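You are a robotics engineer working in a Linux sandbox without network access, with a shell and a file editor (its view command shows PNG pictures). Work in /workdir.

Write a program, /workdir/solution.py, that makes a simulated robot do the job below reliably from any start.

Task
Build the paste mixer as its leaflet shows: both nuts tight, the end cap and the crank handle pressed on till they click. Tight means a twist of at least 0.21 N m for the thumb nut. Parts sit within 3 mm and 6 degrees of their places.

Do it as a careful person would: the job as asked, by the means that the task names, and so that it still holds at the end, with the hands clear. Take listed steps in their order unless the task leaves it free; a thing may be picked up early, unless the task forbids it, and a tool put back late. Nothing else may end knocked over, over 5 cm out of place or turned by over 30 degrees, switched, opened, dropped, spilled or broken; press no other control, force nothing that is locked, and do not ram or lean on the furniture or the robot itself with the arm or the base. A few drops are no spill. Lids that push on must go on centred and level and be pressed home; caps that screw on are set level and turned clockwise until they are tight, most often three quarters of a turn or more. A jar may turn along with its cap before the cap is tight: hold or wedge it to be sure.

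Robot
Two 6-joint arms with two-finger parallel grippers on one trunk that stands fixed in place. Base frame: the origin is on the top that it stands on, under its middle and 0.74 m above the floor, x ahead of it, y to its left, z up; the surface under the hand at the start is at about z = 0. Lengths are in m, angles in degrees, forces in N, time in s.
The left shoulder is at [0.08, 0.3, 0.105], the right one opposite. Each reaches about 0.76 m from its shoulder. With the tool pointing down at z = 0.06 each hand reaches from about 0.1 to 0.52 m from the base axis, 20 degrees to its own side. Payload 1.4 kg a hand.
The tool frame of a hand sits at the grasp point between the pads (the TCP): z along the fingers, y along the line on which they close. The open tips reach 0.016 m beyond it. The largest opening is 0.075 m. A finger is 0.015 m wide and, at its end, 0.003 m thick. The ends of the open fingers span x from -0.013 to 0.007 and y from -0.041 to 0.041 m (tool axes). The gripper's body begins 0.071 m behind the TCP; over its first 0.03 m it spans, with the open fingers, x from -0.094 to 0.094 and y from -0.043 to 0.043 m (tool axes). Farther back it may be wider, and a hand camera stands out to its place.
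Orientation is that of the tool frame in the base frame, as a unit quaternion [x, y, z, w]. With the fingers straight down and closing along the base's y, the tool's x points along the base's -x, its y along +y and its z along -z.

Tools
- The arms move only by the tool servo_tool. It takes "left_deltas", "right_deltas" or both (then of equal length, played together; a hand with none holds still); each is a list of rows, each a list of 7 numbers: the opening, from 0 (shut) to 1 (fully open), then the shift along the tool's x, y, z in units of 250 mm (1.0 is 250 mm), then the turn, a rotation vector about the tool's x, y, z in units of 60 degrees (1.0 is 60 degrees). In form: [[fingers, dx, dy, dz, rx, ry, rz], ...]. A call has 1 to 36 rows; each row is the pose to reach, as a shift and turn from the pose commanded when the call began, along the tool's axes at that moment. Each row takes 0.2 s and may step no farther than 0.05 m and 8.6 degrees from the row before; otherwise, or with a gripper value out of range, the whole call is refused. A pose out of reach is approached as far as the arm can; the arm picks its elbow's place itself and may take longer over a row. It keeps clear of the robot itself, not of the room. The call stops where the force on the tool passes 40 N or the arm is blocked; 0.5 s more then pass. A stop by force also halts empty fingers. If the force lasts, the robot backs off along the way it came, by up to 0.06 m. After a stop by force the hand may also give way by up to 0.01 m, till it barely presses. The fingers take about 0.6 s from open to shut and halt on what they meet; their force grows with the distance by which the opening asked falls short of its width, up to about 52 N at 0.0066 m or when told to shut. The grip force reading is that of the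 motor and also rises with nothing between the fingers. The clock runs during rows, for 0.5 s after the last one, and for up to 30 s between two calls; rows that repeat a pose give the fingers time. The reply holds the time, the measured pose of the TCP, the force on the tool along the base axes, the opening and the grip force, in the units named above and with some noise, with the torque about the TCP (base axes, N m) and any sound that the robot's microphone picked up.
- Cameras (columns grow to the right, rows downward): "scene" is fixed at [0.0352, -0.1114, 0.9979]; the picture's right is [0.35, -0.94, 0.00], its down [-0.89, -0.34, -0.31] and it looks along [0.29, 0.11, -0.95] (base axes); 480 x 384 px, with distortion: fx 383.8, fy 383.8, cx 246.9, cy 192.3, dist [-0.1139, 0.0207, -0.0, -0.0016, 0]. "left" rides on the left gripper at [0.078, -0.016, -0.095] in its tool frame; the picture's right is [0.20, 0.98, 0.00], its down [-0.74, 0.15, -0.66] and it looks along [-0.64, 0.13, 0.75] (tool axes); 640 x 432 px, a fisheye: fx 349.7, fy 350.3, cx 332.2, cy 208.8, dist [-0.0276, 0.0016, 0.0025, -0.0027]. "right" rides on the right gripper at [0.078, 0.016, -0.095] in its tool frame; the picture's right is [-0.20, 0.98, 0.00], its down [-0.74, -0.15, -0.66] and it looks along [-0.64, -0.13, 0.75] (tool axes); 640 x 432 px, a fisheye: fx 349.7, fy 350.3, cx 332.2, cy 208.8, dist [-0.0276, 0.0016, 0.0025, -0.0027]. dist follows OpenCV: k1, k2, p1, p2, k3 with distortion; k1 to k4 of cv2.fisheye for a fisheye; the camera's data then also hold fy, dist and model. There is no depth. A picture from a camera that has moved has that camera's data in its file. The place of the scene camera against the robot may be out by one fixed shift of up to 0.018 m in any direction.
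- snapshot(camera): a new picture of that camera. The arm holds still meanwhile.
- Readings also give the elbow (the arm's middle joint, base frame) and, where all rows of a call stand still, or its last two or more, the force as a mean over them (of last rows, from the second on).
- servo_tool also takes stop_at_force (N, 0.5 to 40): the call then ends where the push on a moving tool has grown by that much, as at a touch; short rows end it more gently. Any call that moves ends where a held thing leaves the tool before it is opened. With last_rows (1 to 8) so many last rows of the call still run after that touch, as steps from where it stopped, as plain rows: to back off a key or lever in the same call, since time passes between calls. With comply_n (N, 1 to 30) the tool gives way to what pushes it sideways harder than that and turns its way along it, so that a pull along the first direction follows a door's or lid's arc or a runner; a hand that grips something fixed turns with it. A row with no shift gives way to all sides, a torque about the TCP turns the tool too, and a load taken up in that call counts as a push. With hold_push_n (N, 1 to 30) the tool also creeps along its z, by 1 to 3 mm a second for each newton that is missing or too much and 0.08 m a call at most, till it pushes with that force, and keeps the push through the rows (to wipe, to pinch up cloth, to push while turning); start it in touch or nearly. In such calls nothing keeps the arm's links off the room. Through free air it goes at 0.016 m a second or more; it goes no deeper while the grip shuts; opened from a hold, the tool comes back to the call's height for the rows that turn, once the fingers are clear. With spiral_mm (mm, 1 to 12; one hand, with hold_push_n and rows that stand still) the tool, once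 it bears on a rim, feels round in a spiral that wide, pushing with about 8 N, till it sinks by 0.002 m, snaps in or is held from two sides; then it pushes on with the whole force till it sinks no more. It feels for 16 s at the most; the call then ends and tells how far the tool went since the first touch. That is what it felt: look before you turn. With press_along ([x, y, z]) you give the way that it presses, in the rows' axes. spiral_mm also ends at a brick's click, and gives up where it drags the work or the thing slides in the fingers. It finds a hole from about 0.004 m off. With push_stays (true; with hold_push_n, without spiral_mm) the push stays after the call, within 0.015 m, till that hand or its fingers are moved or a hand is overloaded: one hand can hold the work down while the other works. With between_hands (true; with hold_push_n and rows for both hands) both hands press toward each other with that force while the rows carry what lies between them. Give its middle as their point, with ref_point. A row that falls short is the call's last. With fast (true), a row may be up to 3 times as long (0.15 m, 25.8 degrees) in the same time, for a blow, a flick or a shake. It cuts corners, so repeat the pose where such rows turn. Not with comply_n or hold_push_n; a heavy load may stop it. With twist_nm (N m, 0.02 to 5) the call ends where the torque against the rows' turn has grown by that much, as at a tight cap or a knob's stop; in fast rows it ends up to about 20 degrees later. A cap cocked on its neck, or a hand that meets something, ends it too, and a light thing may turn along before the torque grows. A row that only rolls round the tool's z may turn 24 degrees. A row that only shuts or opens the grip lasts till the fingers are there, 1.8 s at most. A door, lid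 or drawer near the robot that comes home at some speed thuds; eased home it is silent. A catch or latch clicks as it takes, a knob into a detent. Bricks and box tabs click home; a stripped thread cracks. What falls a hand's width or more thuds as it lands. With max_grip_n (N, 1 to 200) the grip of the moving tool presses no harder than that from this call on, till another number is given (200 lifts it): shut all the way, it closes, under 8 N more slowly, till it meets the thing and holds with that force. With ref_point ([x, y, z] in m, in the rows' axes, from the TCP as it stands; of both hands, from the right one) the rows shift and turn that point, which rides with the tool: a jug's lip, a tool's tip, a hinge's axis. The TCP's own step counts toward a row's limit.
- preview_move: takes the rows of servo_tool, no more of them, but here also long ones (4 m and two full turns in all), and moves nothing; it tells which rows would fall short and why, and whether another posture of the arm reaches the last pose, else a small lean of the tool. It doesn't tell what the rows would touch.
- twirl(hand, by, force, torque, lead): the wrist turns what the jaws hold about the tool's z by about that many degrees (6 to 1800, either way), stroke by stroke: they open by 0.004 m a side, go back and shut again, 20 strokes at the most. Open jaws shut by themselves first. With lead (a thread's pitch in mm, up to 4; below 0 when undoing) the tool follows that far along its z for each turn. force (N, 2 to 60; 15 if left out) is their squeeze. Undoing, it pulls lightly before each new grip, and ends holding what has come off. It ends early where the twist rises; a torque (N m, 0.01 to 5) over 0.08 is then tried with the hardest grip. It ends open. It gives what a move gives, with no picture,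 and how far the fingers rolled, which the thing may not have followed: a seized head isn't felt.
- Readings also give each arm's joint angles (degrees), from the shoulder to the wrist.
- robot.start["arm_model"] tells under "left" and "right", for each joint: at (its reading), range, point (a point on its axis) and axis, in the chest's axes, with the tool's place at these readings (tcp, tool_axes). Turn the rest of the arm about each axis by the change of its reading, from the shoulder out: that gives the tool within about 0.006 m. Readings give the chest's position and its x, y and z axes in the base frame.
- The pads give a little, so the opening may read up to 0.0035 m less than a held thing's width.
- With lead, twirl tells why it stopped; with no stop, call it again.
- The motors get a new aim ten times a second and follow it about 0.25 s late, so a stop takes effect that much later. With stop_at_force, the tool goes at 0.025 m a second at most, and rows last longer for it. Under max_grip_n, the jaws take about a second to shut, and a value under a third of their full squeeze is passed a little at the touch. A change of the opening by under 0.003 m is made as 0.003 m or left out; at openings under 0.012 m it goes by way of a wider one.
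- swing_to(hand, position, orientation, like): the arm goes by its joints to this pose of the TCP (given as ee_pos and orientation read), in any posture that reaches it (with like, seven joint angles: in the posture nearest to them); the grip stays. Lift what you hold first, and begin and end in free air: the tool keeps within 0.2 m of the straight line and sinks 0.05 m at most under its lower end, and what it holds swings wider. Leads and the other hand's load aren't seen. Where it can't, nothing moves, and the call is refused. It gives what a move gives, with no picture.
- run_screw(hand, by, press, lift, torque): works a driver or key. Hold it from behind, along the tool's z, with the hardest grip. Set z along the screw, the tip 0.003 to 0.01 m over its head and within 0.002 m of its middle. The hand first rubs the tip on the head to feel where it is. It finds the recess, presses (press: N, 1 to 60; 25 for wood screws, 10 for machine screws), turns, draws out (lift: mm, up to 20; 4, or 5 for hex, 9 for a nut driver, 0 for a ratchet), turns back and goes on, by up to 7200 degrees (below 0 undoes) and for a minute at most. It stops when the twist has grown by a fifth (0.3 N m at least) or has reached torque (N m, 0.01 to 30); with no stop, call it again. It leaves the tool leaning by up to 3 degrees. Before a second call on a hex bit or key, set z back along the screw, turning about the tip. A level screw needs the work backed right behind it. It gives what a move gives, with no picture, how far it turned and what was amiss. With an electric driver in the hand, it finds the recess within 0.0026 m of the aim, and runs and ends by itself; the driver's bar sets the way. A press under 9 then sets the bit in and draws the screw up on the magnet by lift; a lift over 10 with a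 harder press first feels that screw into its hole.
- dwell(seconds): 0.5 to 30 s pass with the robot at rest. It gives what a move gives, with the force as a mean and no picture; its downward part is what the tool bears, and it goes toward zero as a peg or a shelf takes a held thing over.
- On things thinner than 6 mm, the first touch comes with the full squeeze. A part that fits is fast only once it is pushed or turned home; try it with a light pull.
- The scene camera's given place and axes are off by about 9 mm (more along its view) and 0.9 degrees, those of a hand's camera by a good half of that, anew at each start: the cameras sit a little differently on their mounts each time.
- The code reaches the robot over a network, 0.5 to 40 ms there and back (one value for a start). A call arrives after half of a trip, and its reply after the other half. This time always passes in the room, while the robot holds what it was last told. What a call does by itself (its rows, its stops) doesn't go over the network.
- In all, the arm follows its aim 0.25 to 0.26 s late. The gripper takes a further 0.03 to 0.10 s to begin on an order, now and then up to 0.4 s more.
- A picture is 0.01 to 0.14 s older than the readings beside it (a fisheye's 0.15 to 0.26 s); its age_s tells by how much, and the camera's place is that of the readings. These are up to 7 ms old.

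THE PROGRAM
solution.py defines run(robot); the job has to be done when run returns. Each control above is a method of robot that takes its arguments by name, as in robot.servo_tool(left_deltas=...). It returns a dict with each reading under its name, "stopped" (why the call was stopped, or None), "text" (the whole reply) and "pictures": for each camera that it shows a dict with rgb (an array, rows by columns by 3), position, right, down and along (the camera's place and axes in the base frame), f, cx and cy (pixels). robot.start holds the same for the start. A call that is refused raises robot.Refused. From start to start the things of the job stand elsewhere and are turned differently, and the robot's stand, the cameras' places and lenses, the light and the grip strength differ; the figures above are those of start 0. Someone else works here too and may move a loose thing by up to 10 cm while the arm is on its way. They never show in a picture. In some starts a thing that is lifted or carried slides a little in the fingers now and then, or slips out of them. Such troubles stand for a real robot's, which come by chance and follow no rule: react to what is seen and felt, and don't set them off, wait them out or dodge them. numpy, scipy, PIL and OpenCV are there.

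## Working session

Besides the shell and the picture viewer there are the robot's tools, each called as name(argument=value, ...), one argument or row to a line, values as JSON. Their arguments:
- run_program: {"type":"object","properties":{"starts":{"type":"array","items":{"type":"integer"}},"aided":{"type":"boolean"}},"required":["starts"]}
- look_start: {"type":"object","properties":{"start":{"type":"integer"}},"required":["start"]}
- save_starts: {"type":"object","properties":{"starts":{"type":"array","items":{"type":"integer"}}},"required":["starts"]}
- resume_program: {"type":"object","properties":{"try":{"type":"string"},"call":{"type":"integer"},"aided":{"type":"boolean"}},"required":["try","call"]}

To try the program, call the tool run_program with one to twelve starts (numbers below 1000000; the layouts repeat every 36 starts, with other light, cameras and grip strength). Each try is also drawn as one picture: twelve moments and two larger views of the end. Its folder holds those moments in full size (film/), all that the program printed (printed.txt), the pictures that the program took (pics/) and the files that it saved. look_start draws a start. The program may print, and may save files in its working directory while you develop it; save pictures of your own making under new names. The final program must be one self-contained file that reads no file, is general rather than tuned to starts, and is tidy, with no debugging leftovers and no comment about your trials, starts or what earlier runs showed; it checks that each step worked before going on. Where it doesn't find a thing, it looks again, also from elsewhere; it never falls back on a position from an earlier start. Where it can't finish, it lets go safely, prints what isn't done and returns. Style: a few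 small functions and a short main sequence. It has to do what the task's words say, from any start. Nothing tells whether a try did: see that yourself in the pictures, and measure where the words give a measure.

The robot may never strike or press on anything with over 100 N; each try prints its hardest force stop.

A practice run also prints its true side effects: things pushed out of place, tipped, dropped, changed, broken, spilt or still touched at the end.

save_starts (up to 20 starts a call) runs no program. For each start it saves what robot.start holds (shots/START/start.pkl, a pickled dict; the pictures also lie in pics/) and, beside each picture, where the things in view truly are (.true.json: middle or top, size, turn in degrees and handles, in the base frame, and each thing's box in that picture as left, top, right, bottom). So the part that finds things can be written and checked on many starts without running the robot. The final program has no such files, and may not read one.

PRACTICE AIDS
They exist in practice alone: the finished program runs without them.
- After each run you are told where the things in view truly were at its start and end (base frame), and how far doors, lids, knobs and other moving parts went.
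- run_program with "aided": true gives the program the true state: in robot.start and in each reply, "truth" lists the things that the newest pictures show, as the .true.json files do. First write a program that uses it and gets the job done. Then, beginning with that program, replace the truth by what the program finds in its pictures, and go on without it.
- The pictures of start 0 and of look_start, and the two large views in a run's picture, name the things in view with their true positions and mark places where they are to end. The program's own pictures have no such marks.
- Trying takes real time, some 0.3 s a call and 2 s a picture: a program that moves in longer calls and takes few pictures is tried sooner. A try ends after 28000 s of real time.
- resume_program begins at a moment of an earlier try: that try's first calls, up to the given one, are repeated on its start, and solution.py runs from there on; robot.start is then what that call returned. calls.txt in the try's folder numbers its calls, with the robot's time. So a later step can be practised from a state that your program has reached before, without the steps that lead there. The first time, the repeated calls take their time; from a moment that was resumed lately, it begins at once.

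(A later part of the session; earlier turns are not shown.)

```bash
cd /workdir && cat src/30_shapes.py src/35_kit.py src/40_belief.py
```

```text
# ---------------------------------------------------------------- shapes, in mm

GREY, BLACK, SHADE, GLOSS = (110, 110, 110), (38, 38, 40), (70, 70, 66), None
WHITE, PAPER, IVORY, WOOD = (165, 165, 160), (145, 145, 140), (160, 155, 135), (135, 90, 50)
RED, GREEN, BLUE = (145, 45, 42), (50, 100, 62), (35, 70, 125)
BRASS, BRONZE, YELLOW = (155, 122, 45), (112, 66, 22), (170, 140, 28)


def rounded(length, width, radius, x=0.0):
    """Outline of a rectangle with round corners."""
    count = int(np.clip(3 + 0.6 * radius, 3, 16))
    angle = (np.arange(4 * count) + 0.5) / count * np.pi / 2
    ray = np.c_[np.cos(angle), np.sin(angle)]
    return [x, 0] + np.sign(ray) * [length / 2 - radius, width / 2 - radius] + radius * ray


def disc(diameter, x=0.0):
    return rounded(diameter, diameter, diameter / 2, x)


def box(length, width, x=0.0):
    return np.array([[1, 1], [-1, 1], [-1, -1], [1, -1]]) * [length / 2, width / 2] + [x, 0]


def cog(teeth, tooth):
    flank = np.array(tooth) + [1.5 * teeth, 0]
    tooth = np.vstack([flank * [1, -1], flank[::-1]])
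    return np.vstack([tooth @ turn(2, -2 * np.pi * k / teeth)[:2, :2] for k in range(teeth)])


class Solid:
    """An outline with holes, swept through the heights z, where it may be scaled and shifted."""

    def __init__(self, paint, z, *loops, scale=1.0, shift=0.0):
        self.paint, self.z = paint, np.array(z) * MM
        self.args = (paint, z, *loops), dict(scale=scale, shift=shift)  #DEV
        self.scale, self.shift = (np.ones((2, len(z))) * scale).T, (np.ones((2, len(z))) * shift).T * MM
        loops = [loop[::-1 if k else 1] * MM for k, loop in enumerate(loops)]
        self.corner, self.cell = loops[0].min(0) - 2 * MM, max(0.25 * MM, np.ptp(loops[0], axis=0).max() / 700)
        self.mask = np.zeros(((np.ptp(loops[0], axis=0) + 4 * MM) / self.cell).astype(int)[::-1], np.uint8)
        cv2.fillPoly(self.mask, [np.int32(np.round((loop - self.corner) / self.cell)) for loop in loops], 1)
        outer, inner = (cv2.distanceTransform(m, cv2.DIST_L2, 5) for m in (1 - self.mask, self.mask))
        self.field = (outer - inner) * self.cell
        skins = [np.dstack([loop * self.scale[:, None] + self.shift[:, None], np.outer(self.z, np.ones(len(loop)))])
                 for loop in loops]
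        self.low, self.high = skins[0].min((0, 1)), skins[0].max((0, 1))
        edges = np.vstack([self.edges_of(skin) for skin in skins])
        step = np.clip(norm(self.high - self.low) / 30, 1.5 * MM, 3.5 * MM)
        counts = np.maximum(1, np.round(norm(edges[:, 1], axis=1) / step)).astype(int)
        edges = np.repeat(edges, counts, 0)
        self.points = edges[:, 0] + edges[:, 1] * np.concatenate([(np.arange(n) + 0.5) / n for n in counts])[:, None]
        self.tangents, self.faces = edges[:, 1] / np.repeat(counts, counts)[:, None], edges[:, 2:]

    @staticmethod
    def edges_of(skin):
        """Each edge of a swept loop: its start, its run and the normals of the two faces that meet there."""
        around, upward = np.roll(skin, -1, 1) - skin, np.diff(skin, axis=0)
        wall = unit(np.cross(around[:-1], upward))
        faces = np.vstack([0 * wall[:1] - UP, wall, 0 * wall[:1] + UP])
        rings = np.stack([skin, around, faces[:-1], faces[1:]], 2)
        ribs = np.stack([skin[:-1], upward, wall, np.roll(wall, 1, 1)], 2)
        return np.vstack([rings, ribs]).reshape(-1, 4, 3)

    def outline(self, eye):
        """Points, tangents and outward normals of the silhouette."""
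        sight = eye - self.points
        on = np.einsum("nij,nj->ni", self.faces, sight).prod(1) < 0
        normals = unit(np.cross(self.tangents[on], sight[on]))
        normals *= np.sign(np.sum(normals * self.faces[on].sum(1), 1, keepdims=True))
        return self.points[on], self.tangents[on], normals

    def gap(self, points):
        """Rough distance to the surface, negative inside."""
        z = points[..., 2]
        scale, shift = (np.stack([np.interp(z, self.z, v) for v in a.T], -1) for a in (self.scale, self.shift))
        cell = ((points[..., :2] - shift) / scale - self.corner) / self.cell
        near = np.clip(cell, 0, np.array(self.field.shape[::-1]) - 1)
        index = np.round(near).astype(int)
        flat = self.field[index[..., 1], index[..., 0]] * scale.min(-1) + norm((cell - near) * scale, axis=-1) * self.cell
        tall = np.maximum(self.z[0] - z, z - self.z[-1])
        return np.where((flat > 0) & (tall > 0), np.hypot(flat, tall), np.maximum(flat, tall))

    def hit(self, eye, points):
        """Where the rays from the eye through the points first meet the solid; 1 is at the point."""
        rays = points - eye + 1e-12
        a, b = (self.low - eye) / rays, (self.high - eye) / rays
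        enter, leave = np.maximum(np.minimum(a, b).max(1), 0), np.maximum(a, b).min(1)
        out, meets = np.full(len(points), np.inf), enter < leave
        if meets.any():
            along = np.linspace(enter[meets] + 1e-5, leave[meets] - 1e-5, 14, axis=1)
            out[meets] = np.where(self.gap(eye + along[..., None] * rays[meets, None]) < 0, along, np.inf).min(1)
        return out


class Glass(Solid):
    """A glass rim shows as a dark band where its wall is seen edge-on, and not at all elsewhere."""

    def outline(self, eye):
        points, tangents, normals = super().outline(eye)
        out, sight = unit(points * [1, 1, 0]), eye - points
        slope = np.sum(sight * out, 1) / sight[:, 2]
        on = np.abs(slope - 0.05) < 0.5
        return (points + 5 * MM * np.maximum(slope, 0)[:, None] * out)[on], tangents[on], normals[on]


def lathe(paint, z, diameters, x=0.0, bore=0.0):
    """A round solid; the bore is a share of the diameter."""
    most = max(diameters)
    loops = [disc(most)] + ([disc(most * bore)] if bore else [])
    return Solid(paint, z, *loops, scale=np.array(diameters) / most, shift=[[x], [0]])
# ---------------------------------------------------------------- the kit and the hand, in mm

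POST, PIN, BEARING, THROW = 104.0, 61.0, 18.4, 43.5


def pale(paint, z, *loops):
    """Only the top of a pale solid stands out against the table."""
    return [Solid(paint, [z[1] - 0.1, z[1]], *loops), Solid(GREY, [z[0], z[1] - 0.1], *loops)]


def tube(paint, z, diameter, bore):
    dark = tuple(c // 3 for c in paint)
    return [Solid(paint, z, disc(diameter)), Solid(dark, [z[1] - 0.05, z[1] + 0.05], disc(bore))]


ENDS = disc(11.3, POST), disc(11.3, -POST)
CRANK = np.vstack([rounded(66, 22, 10, 21)[:9], rounded(66, 22, 5, 21)[6:18], rounded(66, 22, 10, 21)[27:]])
SHAPES = {
    "base": [Solid(RED, [4, 16], rounded(250, 128, 1)), Solid(BLACK, [16, 23], disc(91.6), disc(80.8))]
    + [lathe(GLOSS, [16, 112, 113, 131], [10, 10, 8, 8], x) for x in (POST, -POST)],
    "deck": [Solid(RED, [0, 6], rounded(234, 54, 10), *ENDS, disc(24, BEARING), disc(24, -BEARING)),
             Solid(GLOSS, [6, 26], disc(8, PIN))],
    "cover": pale(WHITE, [0, 5], rounded(234, 44, 10), *ENDS, disc(19.3, PIN)),
    "stand": [Solid(WOOD, [0, 62], box(110, 38))],
    "leaflet": [Solid(WHITE, [4, 7], box(420, 10)), Solid(PAPER, [7, 265], box(420, 2), shift=[[0, 0], [-3, 146]]),
                Solid(GLOSS, [0, 265], box(416, 192), scale=[[1, 1], [1, 0.02]], shift=[[0, 0], [96, 149]])],
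    "bowl": [Glass(SHADE, [47.8, 48], disc(112.8), disc(106.4)), lathe(GLOSS, [0, 7, 18, 32, 46], [52, 78, 96, 108, 112])],
    "drive gear": [Solid(GREEN, [0, 10], cog(16, [(-3.2, 2), (0, 1.75), (2.5, 0.65)])), Solid(GREEN, [10, 49], disc(18)),
                   Solid(GREY, [49, 59], box(10, 10)), Solid(GLOSS, [59, 69], disc(7))],
    "long sleeve": tube(BLACK, [0, 56], 20, 11.2),
    "crank": [Solid(BLACK, [0, 10], CRANK, box(10.7, 10.7)), Solid(GLOSS, [10, 30], disc(8, THROW))],
    "short sleeve": tube(BLUE, [0, 30], 20, 11.2),
    "beater": [Solid(BLACK, [56, 64], disc(30)), Solid(BLACK, [50, 56], disc(22.6)), Solid(GLOSS, [64, 83], box(8, 8)),
               lathe(GLOSS, [0, 4, 22, 27, 50], [12, 20, 20, 5, 5])],
    "small gear": pale(IVORY, [0, 10], cog(12, [(-3.3, 2.2), (0, 1.75), (2.5, 0.7)]))
    + pale(IVORY, [10, 19], disc(19.7), box(8.8, 8.8)),
    "nut": tube(BRASS, [4, 14], 29.5, 8) + [Solid(GLOSS, [0, 4], disc(16))],
    "handle": [lathe(WOOD, [0, 8, 27, 30], [14, 21.4, 22, 15])],
    "cap": [lathe(YELLOW, [0, 12.5, 14], [18, 18, 15])],
    "bush": [Solid(BRASS, [7.9, 8], disc(18), disc(9)), Solid(BRONZE, [0, 7.9], disc(18))],
}
WALL = [Solid(GLOSS, [0, 900], box(200, 1600, 100))]
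FINGER = np.array([[-66, -76, 8, 3.6, 22], [-48, -59.1, 8.2, 2.75, 19], [-30, -45.3, 8.1, 1.9, 12.6],
                   [-13, -29.8, 8, 0.9, 6.4], [2, -16.2, 7.4, 0, 5.1], [14.5, -5.1, 7.6, 0, 2.6], [15.7, -3.8, 7.3, 0, 2.2]])
PALM = [Solid(GLOSS, [-100, -66], rounded(104, 90, 10, -42)), Solid(GLOSS, [-200, -100], disc(70, -44))]


def finger(side):
    """FINGER lists, by z in the tool frame, the back and front edges, the inner face and the thickness."""
    return [Solid(paint, z, box(20, 20) + [10, 10 * side], scale=[(front - back) / 20, thick / 20], shift=[back, side * face])
            for paint, (z, back, front, face, thick) in ((BLACK, FINGER[1:].T), (GLOSS, FINGER[:2].T))]


def lying(middle, height, tilt=90):
    return pose([0, 0, height * MM], turn(1, tilt * DEG)) @ rise(-middle * MM)


FRAMEWORK = ("base", "deck", "cover")
PAIRS = ("long sleeve", "short sleeve", "beater", "small gear", "nut")
ROUND = ("bowl", "long sleeve", "short sleeve", "beater", "nut", "handle", "cap", "bush")
GEARS = ("drive gear", "small gear")
SQUARES = {"drive gear": (Solid(GREY, [49, 59], box(10, 10)), 4), "small gear": (Solid(GREY, [18.9, 19], box(8.8, 8.8)), 3),
           "beater": (Solid(GREY, [64, 83], box(8, 8)), 6)}
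FAINT = {"small gear": 0.75, "bowl": 0.75, "bush": 0.84}
RESTS = {name: [pose()] for name in SHAPES} | {
    "deck": [pose(), rise(12 * MM)], "cover": [pose(), rise(12 * MM)], "crank": [pose([-21 * MM, 0, 0])],
    "beater": [lying(58, 15, 83)], "handle": [lying(15, 11)], "long sleeve": [pose(), lying(28, 10)],
    "short sleeve": [pose(), lying(15, 10)], "cap": [pose(), lying(7, 9)], "drive gear": [pose(), lying(10, 24.6, 111)]}
# ---------------------------------------------------------------- what is believed about the scene

class Frame:
    """A pose on a parent frame, whose error is a part of the filter's state."""

    def __init__(self, parent, local, sigma):
        self.world, self.parent, self.local = parent.world, parent, local
        self.index = self.world.enrol(self, sigma)

    @property
    def pose(self):
        return self.parent.pose @ self.local

    def motion(self):
        """How the filter's state moves this frame, as a twist in the base frame."""
        J = self.parent.motion()
        J[:, self.index] += adjoint(self.pose)
        return J

    def correct(self, error):
        self.local = self.local @ from_twist(error)

    def against(self, other):
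        """How the filter's state moves this frame against another, in its own axes."""
        return adjoint(inv(self.pose)) @ (self.motion() - other.motion())

    def doubt(self, other):
        H = self.against(other)
        return H @ self.world.P @ H.T

    def attach(self, parent):
        H, P = self.against(parent), self.world.P
        self.parent, self.local = parent, inv(parent.pose) @ self.pose
        P[self.index] = H @ P
        P[:, self.index] = P @ H.T

    def recast(self, T):
        """Names another pose of the same rigid thing as the frame."""
        A, P = adjoint(inv(T) @ self.pose), self.world.P
        self.local = inv(self.parent.pose) @ T
        P[self.index] = A @ P[self.index]
        P[:, self.index] = P[:, self.index] @ A.T

    def loosen(self, sigma, axes=None, keep=1.0):
        """Adds doubt, given along and about the axes of a pose (its own by default)."""
        P, A = self.world.P, np.eye(6) if axes is None else adjoint(inv(self.pose) @ axes)
        P[self.index] *= keep
        P[:, self.index] *= keep
        P[self.index, self.index] += A * sigma**2 @ A.T

    def put(self, parent, T, sigma, axes=None):
        self.parent, self.local = parent, inv(parent.pose) @ T
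        self.loosen(sigma, axes, keep=0.0)

    def tie(self, other, T, sigma, axes=None):
        """Takes in that this frame is at the pose T, which moves with the other frame."""
        axes = self.pose if axes is None else axes
        error = to_twist(inv(axes) @ T @ inv(self.pose) @ axes)
        self.world.update(adjoint(inv(axes) @ self.pose) @ self.against(other), np.diag(sigma**-2), error / sigma**2)


class Joints(Frame):
    """The arm's chain: each joint has an unknown offset and sags by an unknown amount."""

    def __init__(self, parent):
        super().__init__(parent, np.eye(4), np.r_[np.radians([0.6, 0.7, 0.9, 2, 2, 2.5]), 0, 0.04, 0.05, 0.15, 0.2, 0])
        self.errors, self.reading = np.zeros((2, 6)), np.zeros(6)

    def bend(self, q):
        return self.errors[0] + self.errors[1] * levers(q)

    def correct(self, error):
        self.errors = self.errors + error.reshape(2, 6)
        points, axes, self.local = chain(self.reading + self.bend(self.reading))
        twists = np.c_[np.cross(points, axes), axes].T
        self.twists = np.c_[twists, twists * levers(self.reading)]

    def motion(self):
        J = self.parent.motion()
        J[:, self.index] += adjoint(self.parent.pose) @ self.twists
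        return J


class Body(Frame):
    """A frame with a shape."""

    def __init__(self, parent, name, solids, known=False):
        super().__init__(parent, np.eye(4), np.zeros(6))
        self.name, self.solids, self.known, self.fitted, self.trusted = name, solids, known, False, False
        low, high = np.min([s.low for s in solids], 0), np.max([s.high for s in solids], 0)
        self.middle, self.size = (low + high) / 2, high - low
        self.world.bodies.append(self)

    @property
    def centre(self):
        return moved(self.pose, self.middle)[0]


class World:
    """The base frame, and the Kalman filter over the errors of all frames in it."""

    pose, clicks, area = np.eye(4), 0, True

    def __init__(self):
        self.world, self.P, self.frames, self.bodies, self.arms = self, np.zeros((0, 0)), [], [], []

    def enrol(self, frame, sigma):
        index = slice(len(self.P), len(self.P) + len(sigma))
        self.P = np.pad(self.P, (0, len(sigma)))
        self.P[index, index] = np.diag(sigma**2)
        self.frames.append(frame)
        return index

    def motion(self):
        return np.zeros((6, len(self.P)))

    def update(self, H, information, pull):
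        PH = self.P @ H.T
        gain = PH @ inv(np.eye(len(H)) + information @ H @ PH)
        self.P -= gain @ information @ PH.T
        self.P = (self.P + self.P.T) / 2
        for frame in self.frames:
            frame.correct(gain[frame.index] @ pull)

    def all(self, name):
        return [body for body in self.bodies if body.name == name]

    def now(self):
        """Returns to the arms' present readings after older pictures have been gone through."""
        for arm in self.arms:
            arm.assume(arm.reading, arm.width)

    def saved(self):
        return self.P.copy(), [dict(vars(frame)) for frame in self.frames]

    def restore(self, saved):
        self.P = saved[0].copy()
        for frame, state in zip(self.frames, saved[1]):
            vars(frame).update(state)


class Rig:
    """Where an arm's hand, fingers and camera truly are, given its readings."""

    WANDER = spread(0.5, 0.18)

    def __init__(self, world, side):
        self.world, self.side, self.sign = world, side, 1 if side == "left" else -1
        self.root = pose([0.06, 0.3 * self.sign, 0.105])
        self.foot = Frame(world, self.root, spread([8, 3, 2.5], [0.25, 0.9, 0.1]))
        self.joints = Joints(self.foot)
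        self.hand = Body(self.joints, "hand", PALM, known=True)
        self.hand.loosen(self.WANDER)
        self.camera = Frame(self.hand, MOUNT[side], spread([3, 3.5, 5], 0.4))
        self.fingers = [Body(self.hand, "finger", finger(side), known=True) for side in (1, -1)]
        world.arms.append(self)

    def assume(self, reading, width):
        keep = np.exp(-norm(reading - self.joints.reading) / (60 * DEG))
        self.joints.reading = reading
        self.joints.correct(np.zeros(12))
        self.hand.local = from_twist(keep * to_twist(self.hand.local))
        self.hand.loosen(self.WANDER * np.sqrt(1 - keep**2), keep=keep)
        for body, side in zip(self.fingers, (1, -1)):
            body.local = pose([0, side * width / 2, 0])

    def pose_at(self, q):
        return self.foot.pose @ forward(q + self.joints.bend(q)) @ self.hand.local

    def reading_for(self, T):
        q = inverse(inv(self.foot.pose) @ T @ inv(self.hand.local))
        return q - self.joints.bend(q - self.joints.errors[0])
```

```bash
cd /workdir && cat src/50_vision.py src/55_find.py
```

```text
# ---------------------------------------------------------------- seeing

OPPONENT = np.float32([[0.15, 0.15, 0.15], [1, -1, 0], [0.45, 0.45, -0.9]])


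def tone(rgb):
    """Brightness, redness and yellowness on a log scale, where light and colour cast only add a constant."""
    return np.log(np.float32(rgb) + 12) @ OPPONENT.T


def sample(image, pixels):
    return cv2.remap(image, np.float32(pixels), None, cv2.INTER_LINEAR, borderMode=cv2.BORDER_REPLICATE)


def likeness(seen, expected):
    """1 where a step in tone is the expected one, 0 where there is none, below 0 where it is the reverse."""
    dot = lambda a, b: np.einsum("...c,...c->...", a, b)
    return 2 * dot(seen, expected) / (dot(seen, seen) + dot(expected, expected))


class View:
    """A picture of a hand camera, with the arm's readings at that time."""

    def __init__(self, arm, picture):
        self.arm, self.reading, self.width = arm, arm.reading, arm.width
        self.focal, self.axis = np.array([picture["f"], picture["fy"]]), np.array([picture["cx"], picture["cy"]])
        self.lens = np.r_[picture["dist"][::-1], 1]
        self.rgb = np.ascontiguousarray(picture["rgb"], np.uint8)
        self.soft = cv2.GaussianBlur(self.rgb, (0, 0), 0.8)
        self.clear = np.uint8(self.shows(np.indices(self.rgb.shape[1::-1]).T)).copy()
        for body in arm.fingers:
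            points = np.vstack([solid.points for solid in body.solids])
            pixels = np.int32(self.project(moved(inv(arm.camera.local) @ body.local, points)))
            for z in np.arange(-0.06, 0.02, 0.01):
                cv2.fillConvexPoly(self.clear, cv2.convexHull(pixels[np.abs(points[:, 2] - z) < 0.009]), 0)
        rail = np.c_[np.full(9, 0.01), np.linspace(-0.08, 0.08, 9), np.full(9, -0.055)]
        rail = self.project(moved(inv(arm.camera.local), rail))
        cv2.fillPoly(self.clear, [np.int32(np.vstack([rail, rail[::-1] + [0, 300]]))], 0)
        self.clear = cv2.erode(self.clear, np.ones((9, 9)))
        self.gain = np.float32(GREY / (np.median(self.rgb[self.clear > 0][::50], 0) + 1))

    def tones(self, pixels):
        return tone(sample(self.soft, pixels) * self.gain)

    def recall(self):
        self.arm.assume(self.reading, self.width)
        return self.arm.camera.pose

    def project(self, points):
        out = np.hypot(points[..., 0], points[..., 1]) + 1e-12
        angle = np.arctan2(out, points[..., 2])
        bent = angle * np.polyval(self.lens, np.minimum(angle, 1.3) ** 2)
        return points[..., :2] * (bent / out)[..., None] * self.focal + self.axis

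    def shows(self, pixels, border=5):
        inside = (pixels > border) & (pixels < np.array(self.rgb.shape[1::-1]) - border)
        return inside.all(-1) & (norm((pixels - self.axis) / self.focal, axis=-1) < 0.98)


class Outline:
    """The edges of a body that a view ought to show, each with the step in tone across it."""

    def __init__(self, view, body, solids=None):
        camera, T = view.recall(), body.pose
        self.view, self.body, self.base = view, body, inv(camera) @ T
        solids = [solid for solid in solids or body.solids if solid.paint]
        pieces = [solid.outline(inv(self.base)[:3, 3]) for solid in solids]
        points, tangents, normals = (np.vstack(a) for a in zip(*pieces))
        paints = np.repeat([solid.paint for solid in solids], [len(p[0]) for p in pieces], 0)
        pixels, ahead, beside = (view.project(moved(self.base, points + d)) for d in (0, tangents, 0.1 * MM * normals))
        clear, behind = backdrop(body.world, camera[:3, 3], moved(T, points + 0.6 * MM * normals))
        steps = tone(paints) - tone(behind)
        keep = clear & view.shows(pixels) & (norm(steps, axis=1) > 0.1)
        across = unit((ahead - pixels)[:, ::-1] * [1, -1])
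        across *= np.sign(np.sum(across * (beside - pixels), 1, keepdims=True))
        self.points, self.across, self.steps = points[keep], across[keep], steps[keep]
        self.lengths = np.minimum(norm(ahead - pixels, axis=1), 6)[keep]
        self.length = self.lengths.sum()

    def placed(self, twist):
        """The points' pixels once the body has moved by a twist, and how they follow a further one."""
        twists = twist + np.vstack([np.zeros(6), 1e-5 * np.eye(6)])
        pixels = self.view.project(moved(self.base @ from_twist(twists), self.points))
        return pixels[0], (pixels[1:] - pixels[0]) / 1e-5

    def search(self, doubt):
        """The best of many poses within the doubt, found by narrowing in on the good ones."""
        values, vectors = np.linalg.eigh(doubt)
        root = (vectors * np.sqrt(np.abs(values))).T
        some = np.searchsorted(np.cumsum(self.lengths), (np.arange(90) + 0.5) / 90 * self.length)
        best, scatter = np.zeros(6), 2.25 * np.eye(6)
        for _ in range(8):
            pixels, J = self.placed(best @ root)
            pixels, J, across = pixels[some], np.tensordot(root, J[:, some], 1), self.across[some]
            slide = np.einsum("knc,nc->nk", J, across)
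            reach = np.sqrt(np.mean(np.sum(slide @ scatter * slide, 1)))
            if reach < 1.2:
                break
            tries = RANDOM.multivariate_normal(np.zeros(6), scatter, 300)
            at, apart = pixels + np.tensordot(tries, J, 1), np.clip(reach / 3, 1.5, 12) * across
            seen = self.view.tones(at - apart) - self.view.tones(at + apart)
            scores = likeness(seen, self.steps[some]).mean(1) - 0.004 * np.sum((best + tries) ** 2, 1)
            good = tries[np.argsort(-scores)[:24]]
            best, scatter = best + good[:8].mean(0), np.cov(good.T) + 0.02 * scatter
        return best @ root

    def edges(self, pixels, reach):
        """How far out from each pixel its edge lies, and whether there is one."""
        offsets = np.arange(-reach - 3, reach + 3.1, 0.5)
        colours = sample(self.view.rgb, pixels[:, None] + offsets[:, None] * self.across[:, None]) * self.view.gain
        tones = tone(gaussian_filter1d(colours, 1.2, axis=1))
        steps = tones[:, 3:-9] - tones[:, 9:-3]
        strength = np.einsum("nkc,nc->nk", steps, unit(self.steps))
        rows, peak = np.arange(len(pixels)), (strength * (1 - 0.3 * (offsets[6:-6] / reach) ** 2)).argmax(1)
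        window = colours[rows[:, None], peak[:, None] + np.arange(13)] @ OPPONENT.T
        profile = np.einsum("nkc,nc->nk", window, window[:, -4:].mean(1) - window[:, :4].mean(1))
        slope = np.maximum(gaussian_filter1d(profile, 1, axis=1, order=1), 0) ** 2 + 1e-9
        out = offsets[peak] + slope @ np.arange(13) / slope.sum(1) / 2 + 0.4 * norm(self.steps[:, 1:], axis=1)
        return out, (likeness(steps[rows, peak], self.steps) > 0.3) & (np.abs(out) < reach)

    def fit(self, doubt):
        """Lays the outline on the picture's edges and returns the share of it that found one."""
        if self.length < 25:
            return 0.0
        self.twist = self.search(doubt)
        for reach in (4, 3, 2.5):
            pixels, J = self.placed(self.twist)
            out, found = self.edges(pixels, reach)
            A = np.einsum("knc,nc->nk", J, self.across)
            wanted = out + A @ self.twist
            for _ in range(3):
                weights = found * self.lengths / (1 + (out / (reach / 4)) ** 2) ** 2 * 60 / (self.length + 150)
                swell = weights / (weights.sum() + 0.35**-2)
                B = (A - swell @ A).T * weights
                self.information, self.pull = B @ A, B @ wanted
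                self.twist = np.linalg.solve(np.eye(6) + doubt @ self.information, doubt @ self.pull)
                out = wanted - A @ self.twist
                self.swell = swell @ out
                out -= swell @ out
        self.good, self.out = found & (np.abs(out) < 1.0), out
        return self.lengths @ self.good / self.length


def backdrop(world, eye, points, ignore=()):
    """Whether the eye sees each point, and the paint of what lies behind it."""
    (front, depth), paint = np.full((2, len(points)), np.inf), np.tile(GREY, (len(points), 1))
    rays = unit(points - eye)
    for body in world.bodies:
        if body.known and body not in ignore:
            to_body = inv(body.pose)
            origin = moved(to_body, eye)[0]
            toward = (body.middle - origin) @ to_body[:3, :3]
            near = np.flatnonzero(toward @ toward - np.maximum(rays @ toward, 0) ** 2 < body.size @ body.size / 4)
            for solid in body.solids if len(near) else []:
                hit = solid.hit(origin, moved(to_body, points[near]))
                front[near], first = np.minimum(front[near], hit), hit < depth[near]
                if solid.paint:
                    depth[near[first]], paint[near[first]] = hit[first], solid.paint
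    return (1 - front) * norm(points - eye, axis=1) < 4 * MM, paint


def match(view, body, least=0.5):
    """Corrects the belief by how the view shows the body. Returns the outline's matched share and its length."""
    outline = Outline(view, body)
    share = outline.fit(body.doubt(view.arm.camera)) / FAINT.get(body.name, 1)
    if share > least:
        trust = 0.02 if body.name == "bowl" else 1
        body.world.update(body.against(view.arm.camera), trust * outline.information, trust * outline.pull)
    return share, outline.length


def pooled(matches):
    """The matched share of several outlines together."""
    share, length = np.reshape(matches, (-1, 2)).T
    return share @ length / (length.sum() + 1)


def track(view, bodies, jolts, axes=None, enough=0.5):
    """Matches bodies where frames may have had jolts; these are believed only if they halve a large misfit."""
    world = view.arm.world
    before = world.saved()
    calm = pooled([match(view, body) for body in bodies])
    best = calm, world.saved()
    for _ in range(2 * (calm < enough)):
        world.restore(before)
        for scale in (1, 0.25):
            for frame, jolt in jolts.items():
                frame.loosen(scale * jolt, axes)
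            share = pooled([match(view, body, 0.35) for body in bodies])
        if min(share, 1) > max(best[0], (1 + calm) / 2):
            note("  jolt", bodies[0].name, "%.2f -> %.2f" % (best[0], share))  #DEV
            best = share, world.saved()
    world.restore(best[1])
    return best[0]
# ---------------------------------------------------------------- finding things

CELL = 2.5 * MM
MAP_X, MAP_Y = np.arange(-0.06, 0.7, CELL), np.arange(-0.7, 0.96, CELL)


def top_view(views, height):
    """The views' tones on a level plane, against those of the bare table."""
    total, weights = np.zeros((len(MAP_X), len(MAP_Y), 3), np.float32), 1e-3
    coarse = np.dstack(np.meshgrid(MAP_X[::4] + 1.5 * CELL, MAP_Y[::4] + 1.5 * CELL, height, indexing="ij"))
    fine = lambda grid: cv2.resize(np.float32(grid), total.shape[1::-1])
    for view in views:
        points = moved(inv(view.recall()), coarse)
        pixels = fine(view.project(points))
        weight = (sample(view.clear, pixels) * fine(norm(points, axis=-1) ** -6))[..., None]
        total, weights = total + weight * view.tones(pixels), weights + weight
    plan = (total + 1e-3 * tone(GREY)) / weights - tone(GREY)
    table = cv2.medianBlur(np.uint8(np.clip(128 + 200 * plan[::4, ::4], 0, 255)), 15)
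    return plan - np.clip(fine(table) - 128, [-80, -12, -12], [80, 12, 12]).astype(np.float32) / 200


def footprint(solids, T):
    """A filter that answers to the solids' shape, seen from above, on a ground of another colour."""
    reach = max(norm(moved(T, solid.points)[:, :2], axis=1).max() for solid in solids) + 15 * MM
    grid = np.arange(-round(reach / CELL), round(reach / CELL) + 1) * CELL
    points = moved(inv(T), np.dstack(np.meshgrid(grid, grid, 0, indexing="ij")).reshape(-1, 3))
    hits = np.min([solid.hit(moved(inv(T), 5 * UP)[0], points) for solid in solids], 0)
    inside = np.float32(np.isfinite(hits)).reshape(len(grid), -1)
    around = cv2.dilate(inside, np.ones((9, 9))) - cv2.dilate(inside, np.ones((3, 3)))
    return inside / inside.sum() - around / around.sum()


def guesses(body, views, near=None):
    """Poses on the table where the body's colour and size fit, the best first."""
    main, found = body.solids[0], []
    allowed = body.world.area if near is None else np.hypot(MAP_X[:, None] - near[0], MAP_Y - near[1]) < 0.2
    for rest in RESTS[body.name]:
        middle, tall = pivot(body, rest)[2, 3], rest[2, 2] * np.ptp(main.z)
        plans = [top_view(views, middle + share * tall) for share in ((-0.35, 0.35) if tall > 25 * MM else (0,))]
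        colour = np.maximum(likeness(plans, tone(main.paint) - tone(GREY)).min(0), 0) ** 3 * ~taken(body)
        symmetric = not lies(rest) and body.name in ROUND + GEARS
        step = np.clip(6 * MM / body.size[0] * 2, 4 * DEG, 20 * DEG)
        poses = spin(np.arange(0, step if symmetric else np.pi, step)) @ rest
        alike = [solid for solid in body.solids if solid.paint == main.paint]
        answers = np.array([cv2.filter2D(colour, -1, footprint(alike, T), borderType=cv2.BORDER_CONSTANT) for T in poses])
        best = answers.max(0)
        for i, j in np.argwhere((best == cv2.dilate(best, np.ones((15, 15)))) & (best > 0.08) & allowed):
            found.append((best[i, j], pose([MAP_X[i], MAP_Y[j], 0]) @ poses[answers[:, i, j].argmax()]))
    return [T for _, T in sorted(found, key=lambda f: -f[0])]


def taken(body):
    """Where other things stand on the map."""
    mask = np.zeros((len(MAP_X), len(MAP_Y)), np.uint8)
    for other in body.world.bodies:
        if other.known and other is not body and other.parent is body.world:
            points = moved(other.pose, other.solids[0].points)[:, 1::-1]
            cv2.fillConvexPoly(mask, cv2.convexHull(np.int32((points - [MAP_Y[0], MAP_X[0]]) / CELL + 0.5)), 1)
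    return cv2.dilate(mask, np.ones((3, 3))) > 0


def lies(T):
    return abs(T[2, 2]) < 0.7


def pivot(body, T):
    """A level frame in the middle of the body's main solid."""
    return pose(moved(T, (body.solids[0].low + body.solids[0].high) / 2)[0])


def lookalikes(body, T):
    """The poses that differ from this one only in small features."""
    count = 12 if lies(T) else 1 + (body.name in ("deck", "cover", "crank"))
    return pivot(body, T) @ spin(np.arange(count) * 2 * np.pi / count) @ inv(pivot(body, T)) @ T


def lay(body, T, mm, degrees):
    """Supposes that the body rests on the table, within so much of this pose."""
    if body.name in ROUND and not lies(T):
        degrees = 0
    height, tilt = (6, 3) if body.name in ("deck", "cover") else (0.3, 0.8) if lies(T) else (0.05, 0.03)
    body.put(body.world, T, spread([mm, mm, height], [tilt, tilt, degrees]), pivot(body, T))
    body.known = True


def best_views(body, views, count):
    """The views that show most of the body."""
    def worth(view):
        points = moved(inv(view.recall()) @ body.pose, body.solids[0].points[::7])
        return np.mean(sample(view.clear, view.project(points)[None])[0] / norm(points, axis=1))
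    return [view for view in sorted(views, key=worth, reverse=True)[:count] if worth(view) > 0.3]


def gleam(view, body):
    """How uneven the picture is where the body's bare steel should be; 1 where that cannot be seen."""
    camera = view.recall()
    points = moved(body.pose, np.vstack([solid.points for solid in body.solids if not solid.paint]))
    points = points[::len(points) // 150 + 1]
    pixels = view.project(moved(inv(camera), points))[None]
    seen = backdrop(body.world, camera[:3, 3], points, [body])[0] & (sample(view.clear, pixels)[0] > 0)
    odd = (view.tones(pixels)[0] - tone(backdrop(body.world, camera[:3, 3], points)[1]))[seen]
    return np.median(norm(odd - np.median(odd, 0), axis=1)) if seen.mean() > 0.5 else 1.0


def trial(body, T, views):
    """How well the body fits the views near this pose, and the fitted pose. The belief stays as it was."""
    saved = body.world.saved()
    lay(body, T, 4, np.clip(0.4 / body.size[0], 3, 10))
    views = best_views(body, views, 4)
    first = [match(view, body, 0.35)[0] for view in views[:3]]
    score = 0.0
    if max(first, default=0) > 0.4:
        lay(body, body.pose, 0.7, 2)
        score = pooled([match(view, body) for view in views])
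        if body.name in ("deck", "beater"):
            score *= min(1, *(gleam(view, body) / 0.05 for view in views)) ** 0.2
        if body.name == "cap" and lies(T):
            score *= 0.8
    T = body.pose
    body.world.restore(saved)
    return score, T


def locate(body, views, near=None):
    """Searches the views for a body on the table, and returns how well it matched. A poor match is only suspected."""
    body.known, best, found = False, 0.0, body.pose
    for guess in guesses(body, views, near)[:8]:
        if best < 0.8 or norm(pivot(body, guess) - pivot(body, found)) < 25 * MM:
            score, T = trial(body, guess, views)
            others = [trial(body, U, views) for U in lookalikes(body, T if score > 0.3 else guess)[1:] if score > 0.3 or lies(T)]
            best, found = max((best, found), (score, T), *others, key=lambda result: result[0])
    note("locate", body.name, round(best, 2), None if found is None else (found[:3, 3] / MM, lies(found)))  #DEV
    lay(body, found, 2, 3)
    body.known = best > 0.6
    for view in best_views(body, views, 6 * body.known):
        match(view, body)
    return best * body.known


def tell_apart(twins, views):
    """Locates two parts that look alike in either order, and keeps the better outcome."""
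    world = twins[0].world
    before, outcomes = world.saved(), []
    for order in (twins, twins[::-1]):
        world.restore(before)
        outcomes.append((sum(locate(body, views) for body in order), world.saved()))
    world.restore(max(outcomes, key=lambda outcome: outcome[0])[1])


def sight_square(view, part):
    """Tells how the square of a gear or beater is turned, by the edges in the picture that run along its own."""
    square, count = SQUARES[part.name]
    options, scores = part.pose @ spin(np.arange(count) * np.pi / 2 / count), np.r_[0.08, np.zeros(count - 1)]
    for k, T in enumerate(inv(view.recall()) @ options):
        seen = np.einsum("nij,nj->ni", square.faces, inv(T)[:3, 3] - square.points).max(1) > 0
        at, ahead = (view.project(moved(T, (square.points + d)[seen])) for d in (0, square.tangents))
        run, around = 1.5 * unit(ahead - at), at + np.indices((3, 3)).reshape(2, -1).T[:, None] - 1
        across, along = (norm(view.tones(around + d) - view.tones(around - d), axis=-1) for d in (run[:, ::-1] * [1, -1], run))
        scores[k] += np.mean((across - along) / (across + along + 0.05), 1).max()
    note("  square", ["%.2f" % s for s in scores], "CHANGED" * bool(scores.argmax()))  #DEV
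    part.recast(options[scores.argmax()])


def sight_rim(view, bowl, seat):
    """Finds the bowl near its seat by its rim, which is a dark ring when seen from straight above."""
    match(view, seat.parent)
    shifts = np.dstack(np.meshgrid(*2 * [np.arange(-8, 8.1, 0.25)], 0)).reshape(-1, 1, 3) * MM
    rim = turn(2, np.radians(np.arange(0, 360, 4))) @ [54.7 * MM, 0, 47 * MM]
    pixels = view.project(moved(inv(view.recall()) @ seat.pose, shifts + rim))
    brightness = view.tones(pixels)[..., 0] @ sample(view.clear, pixels).min(0)
    bowl.put(seat.parent, seat.pose @ pose(shifts[brightness.argmin(), 0]), spread(0.5, 0.3))
```

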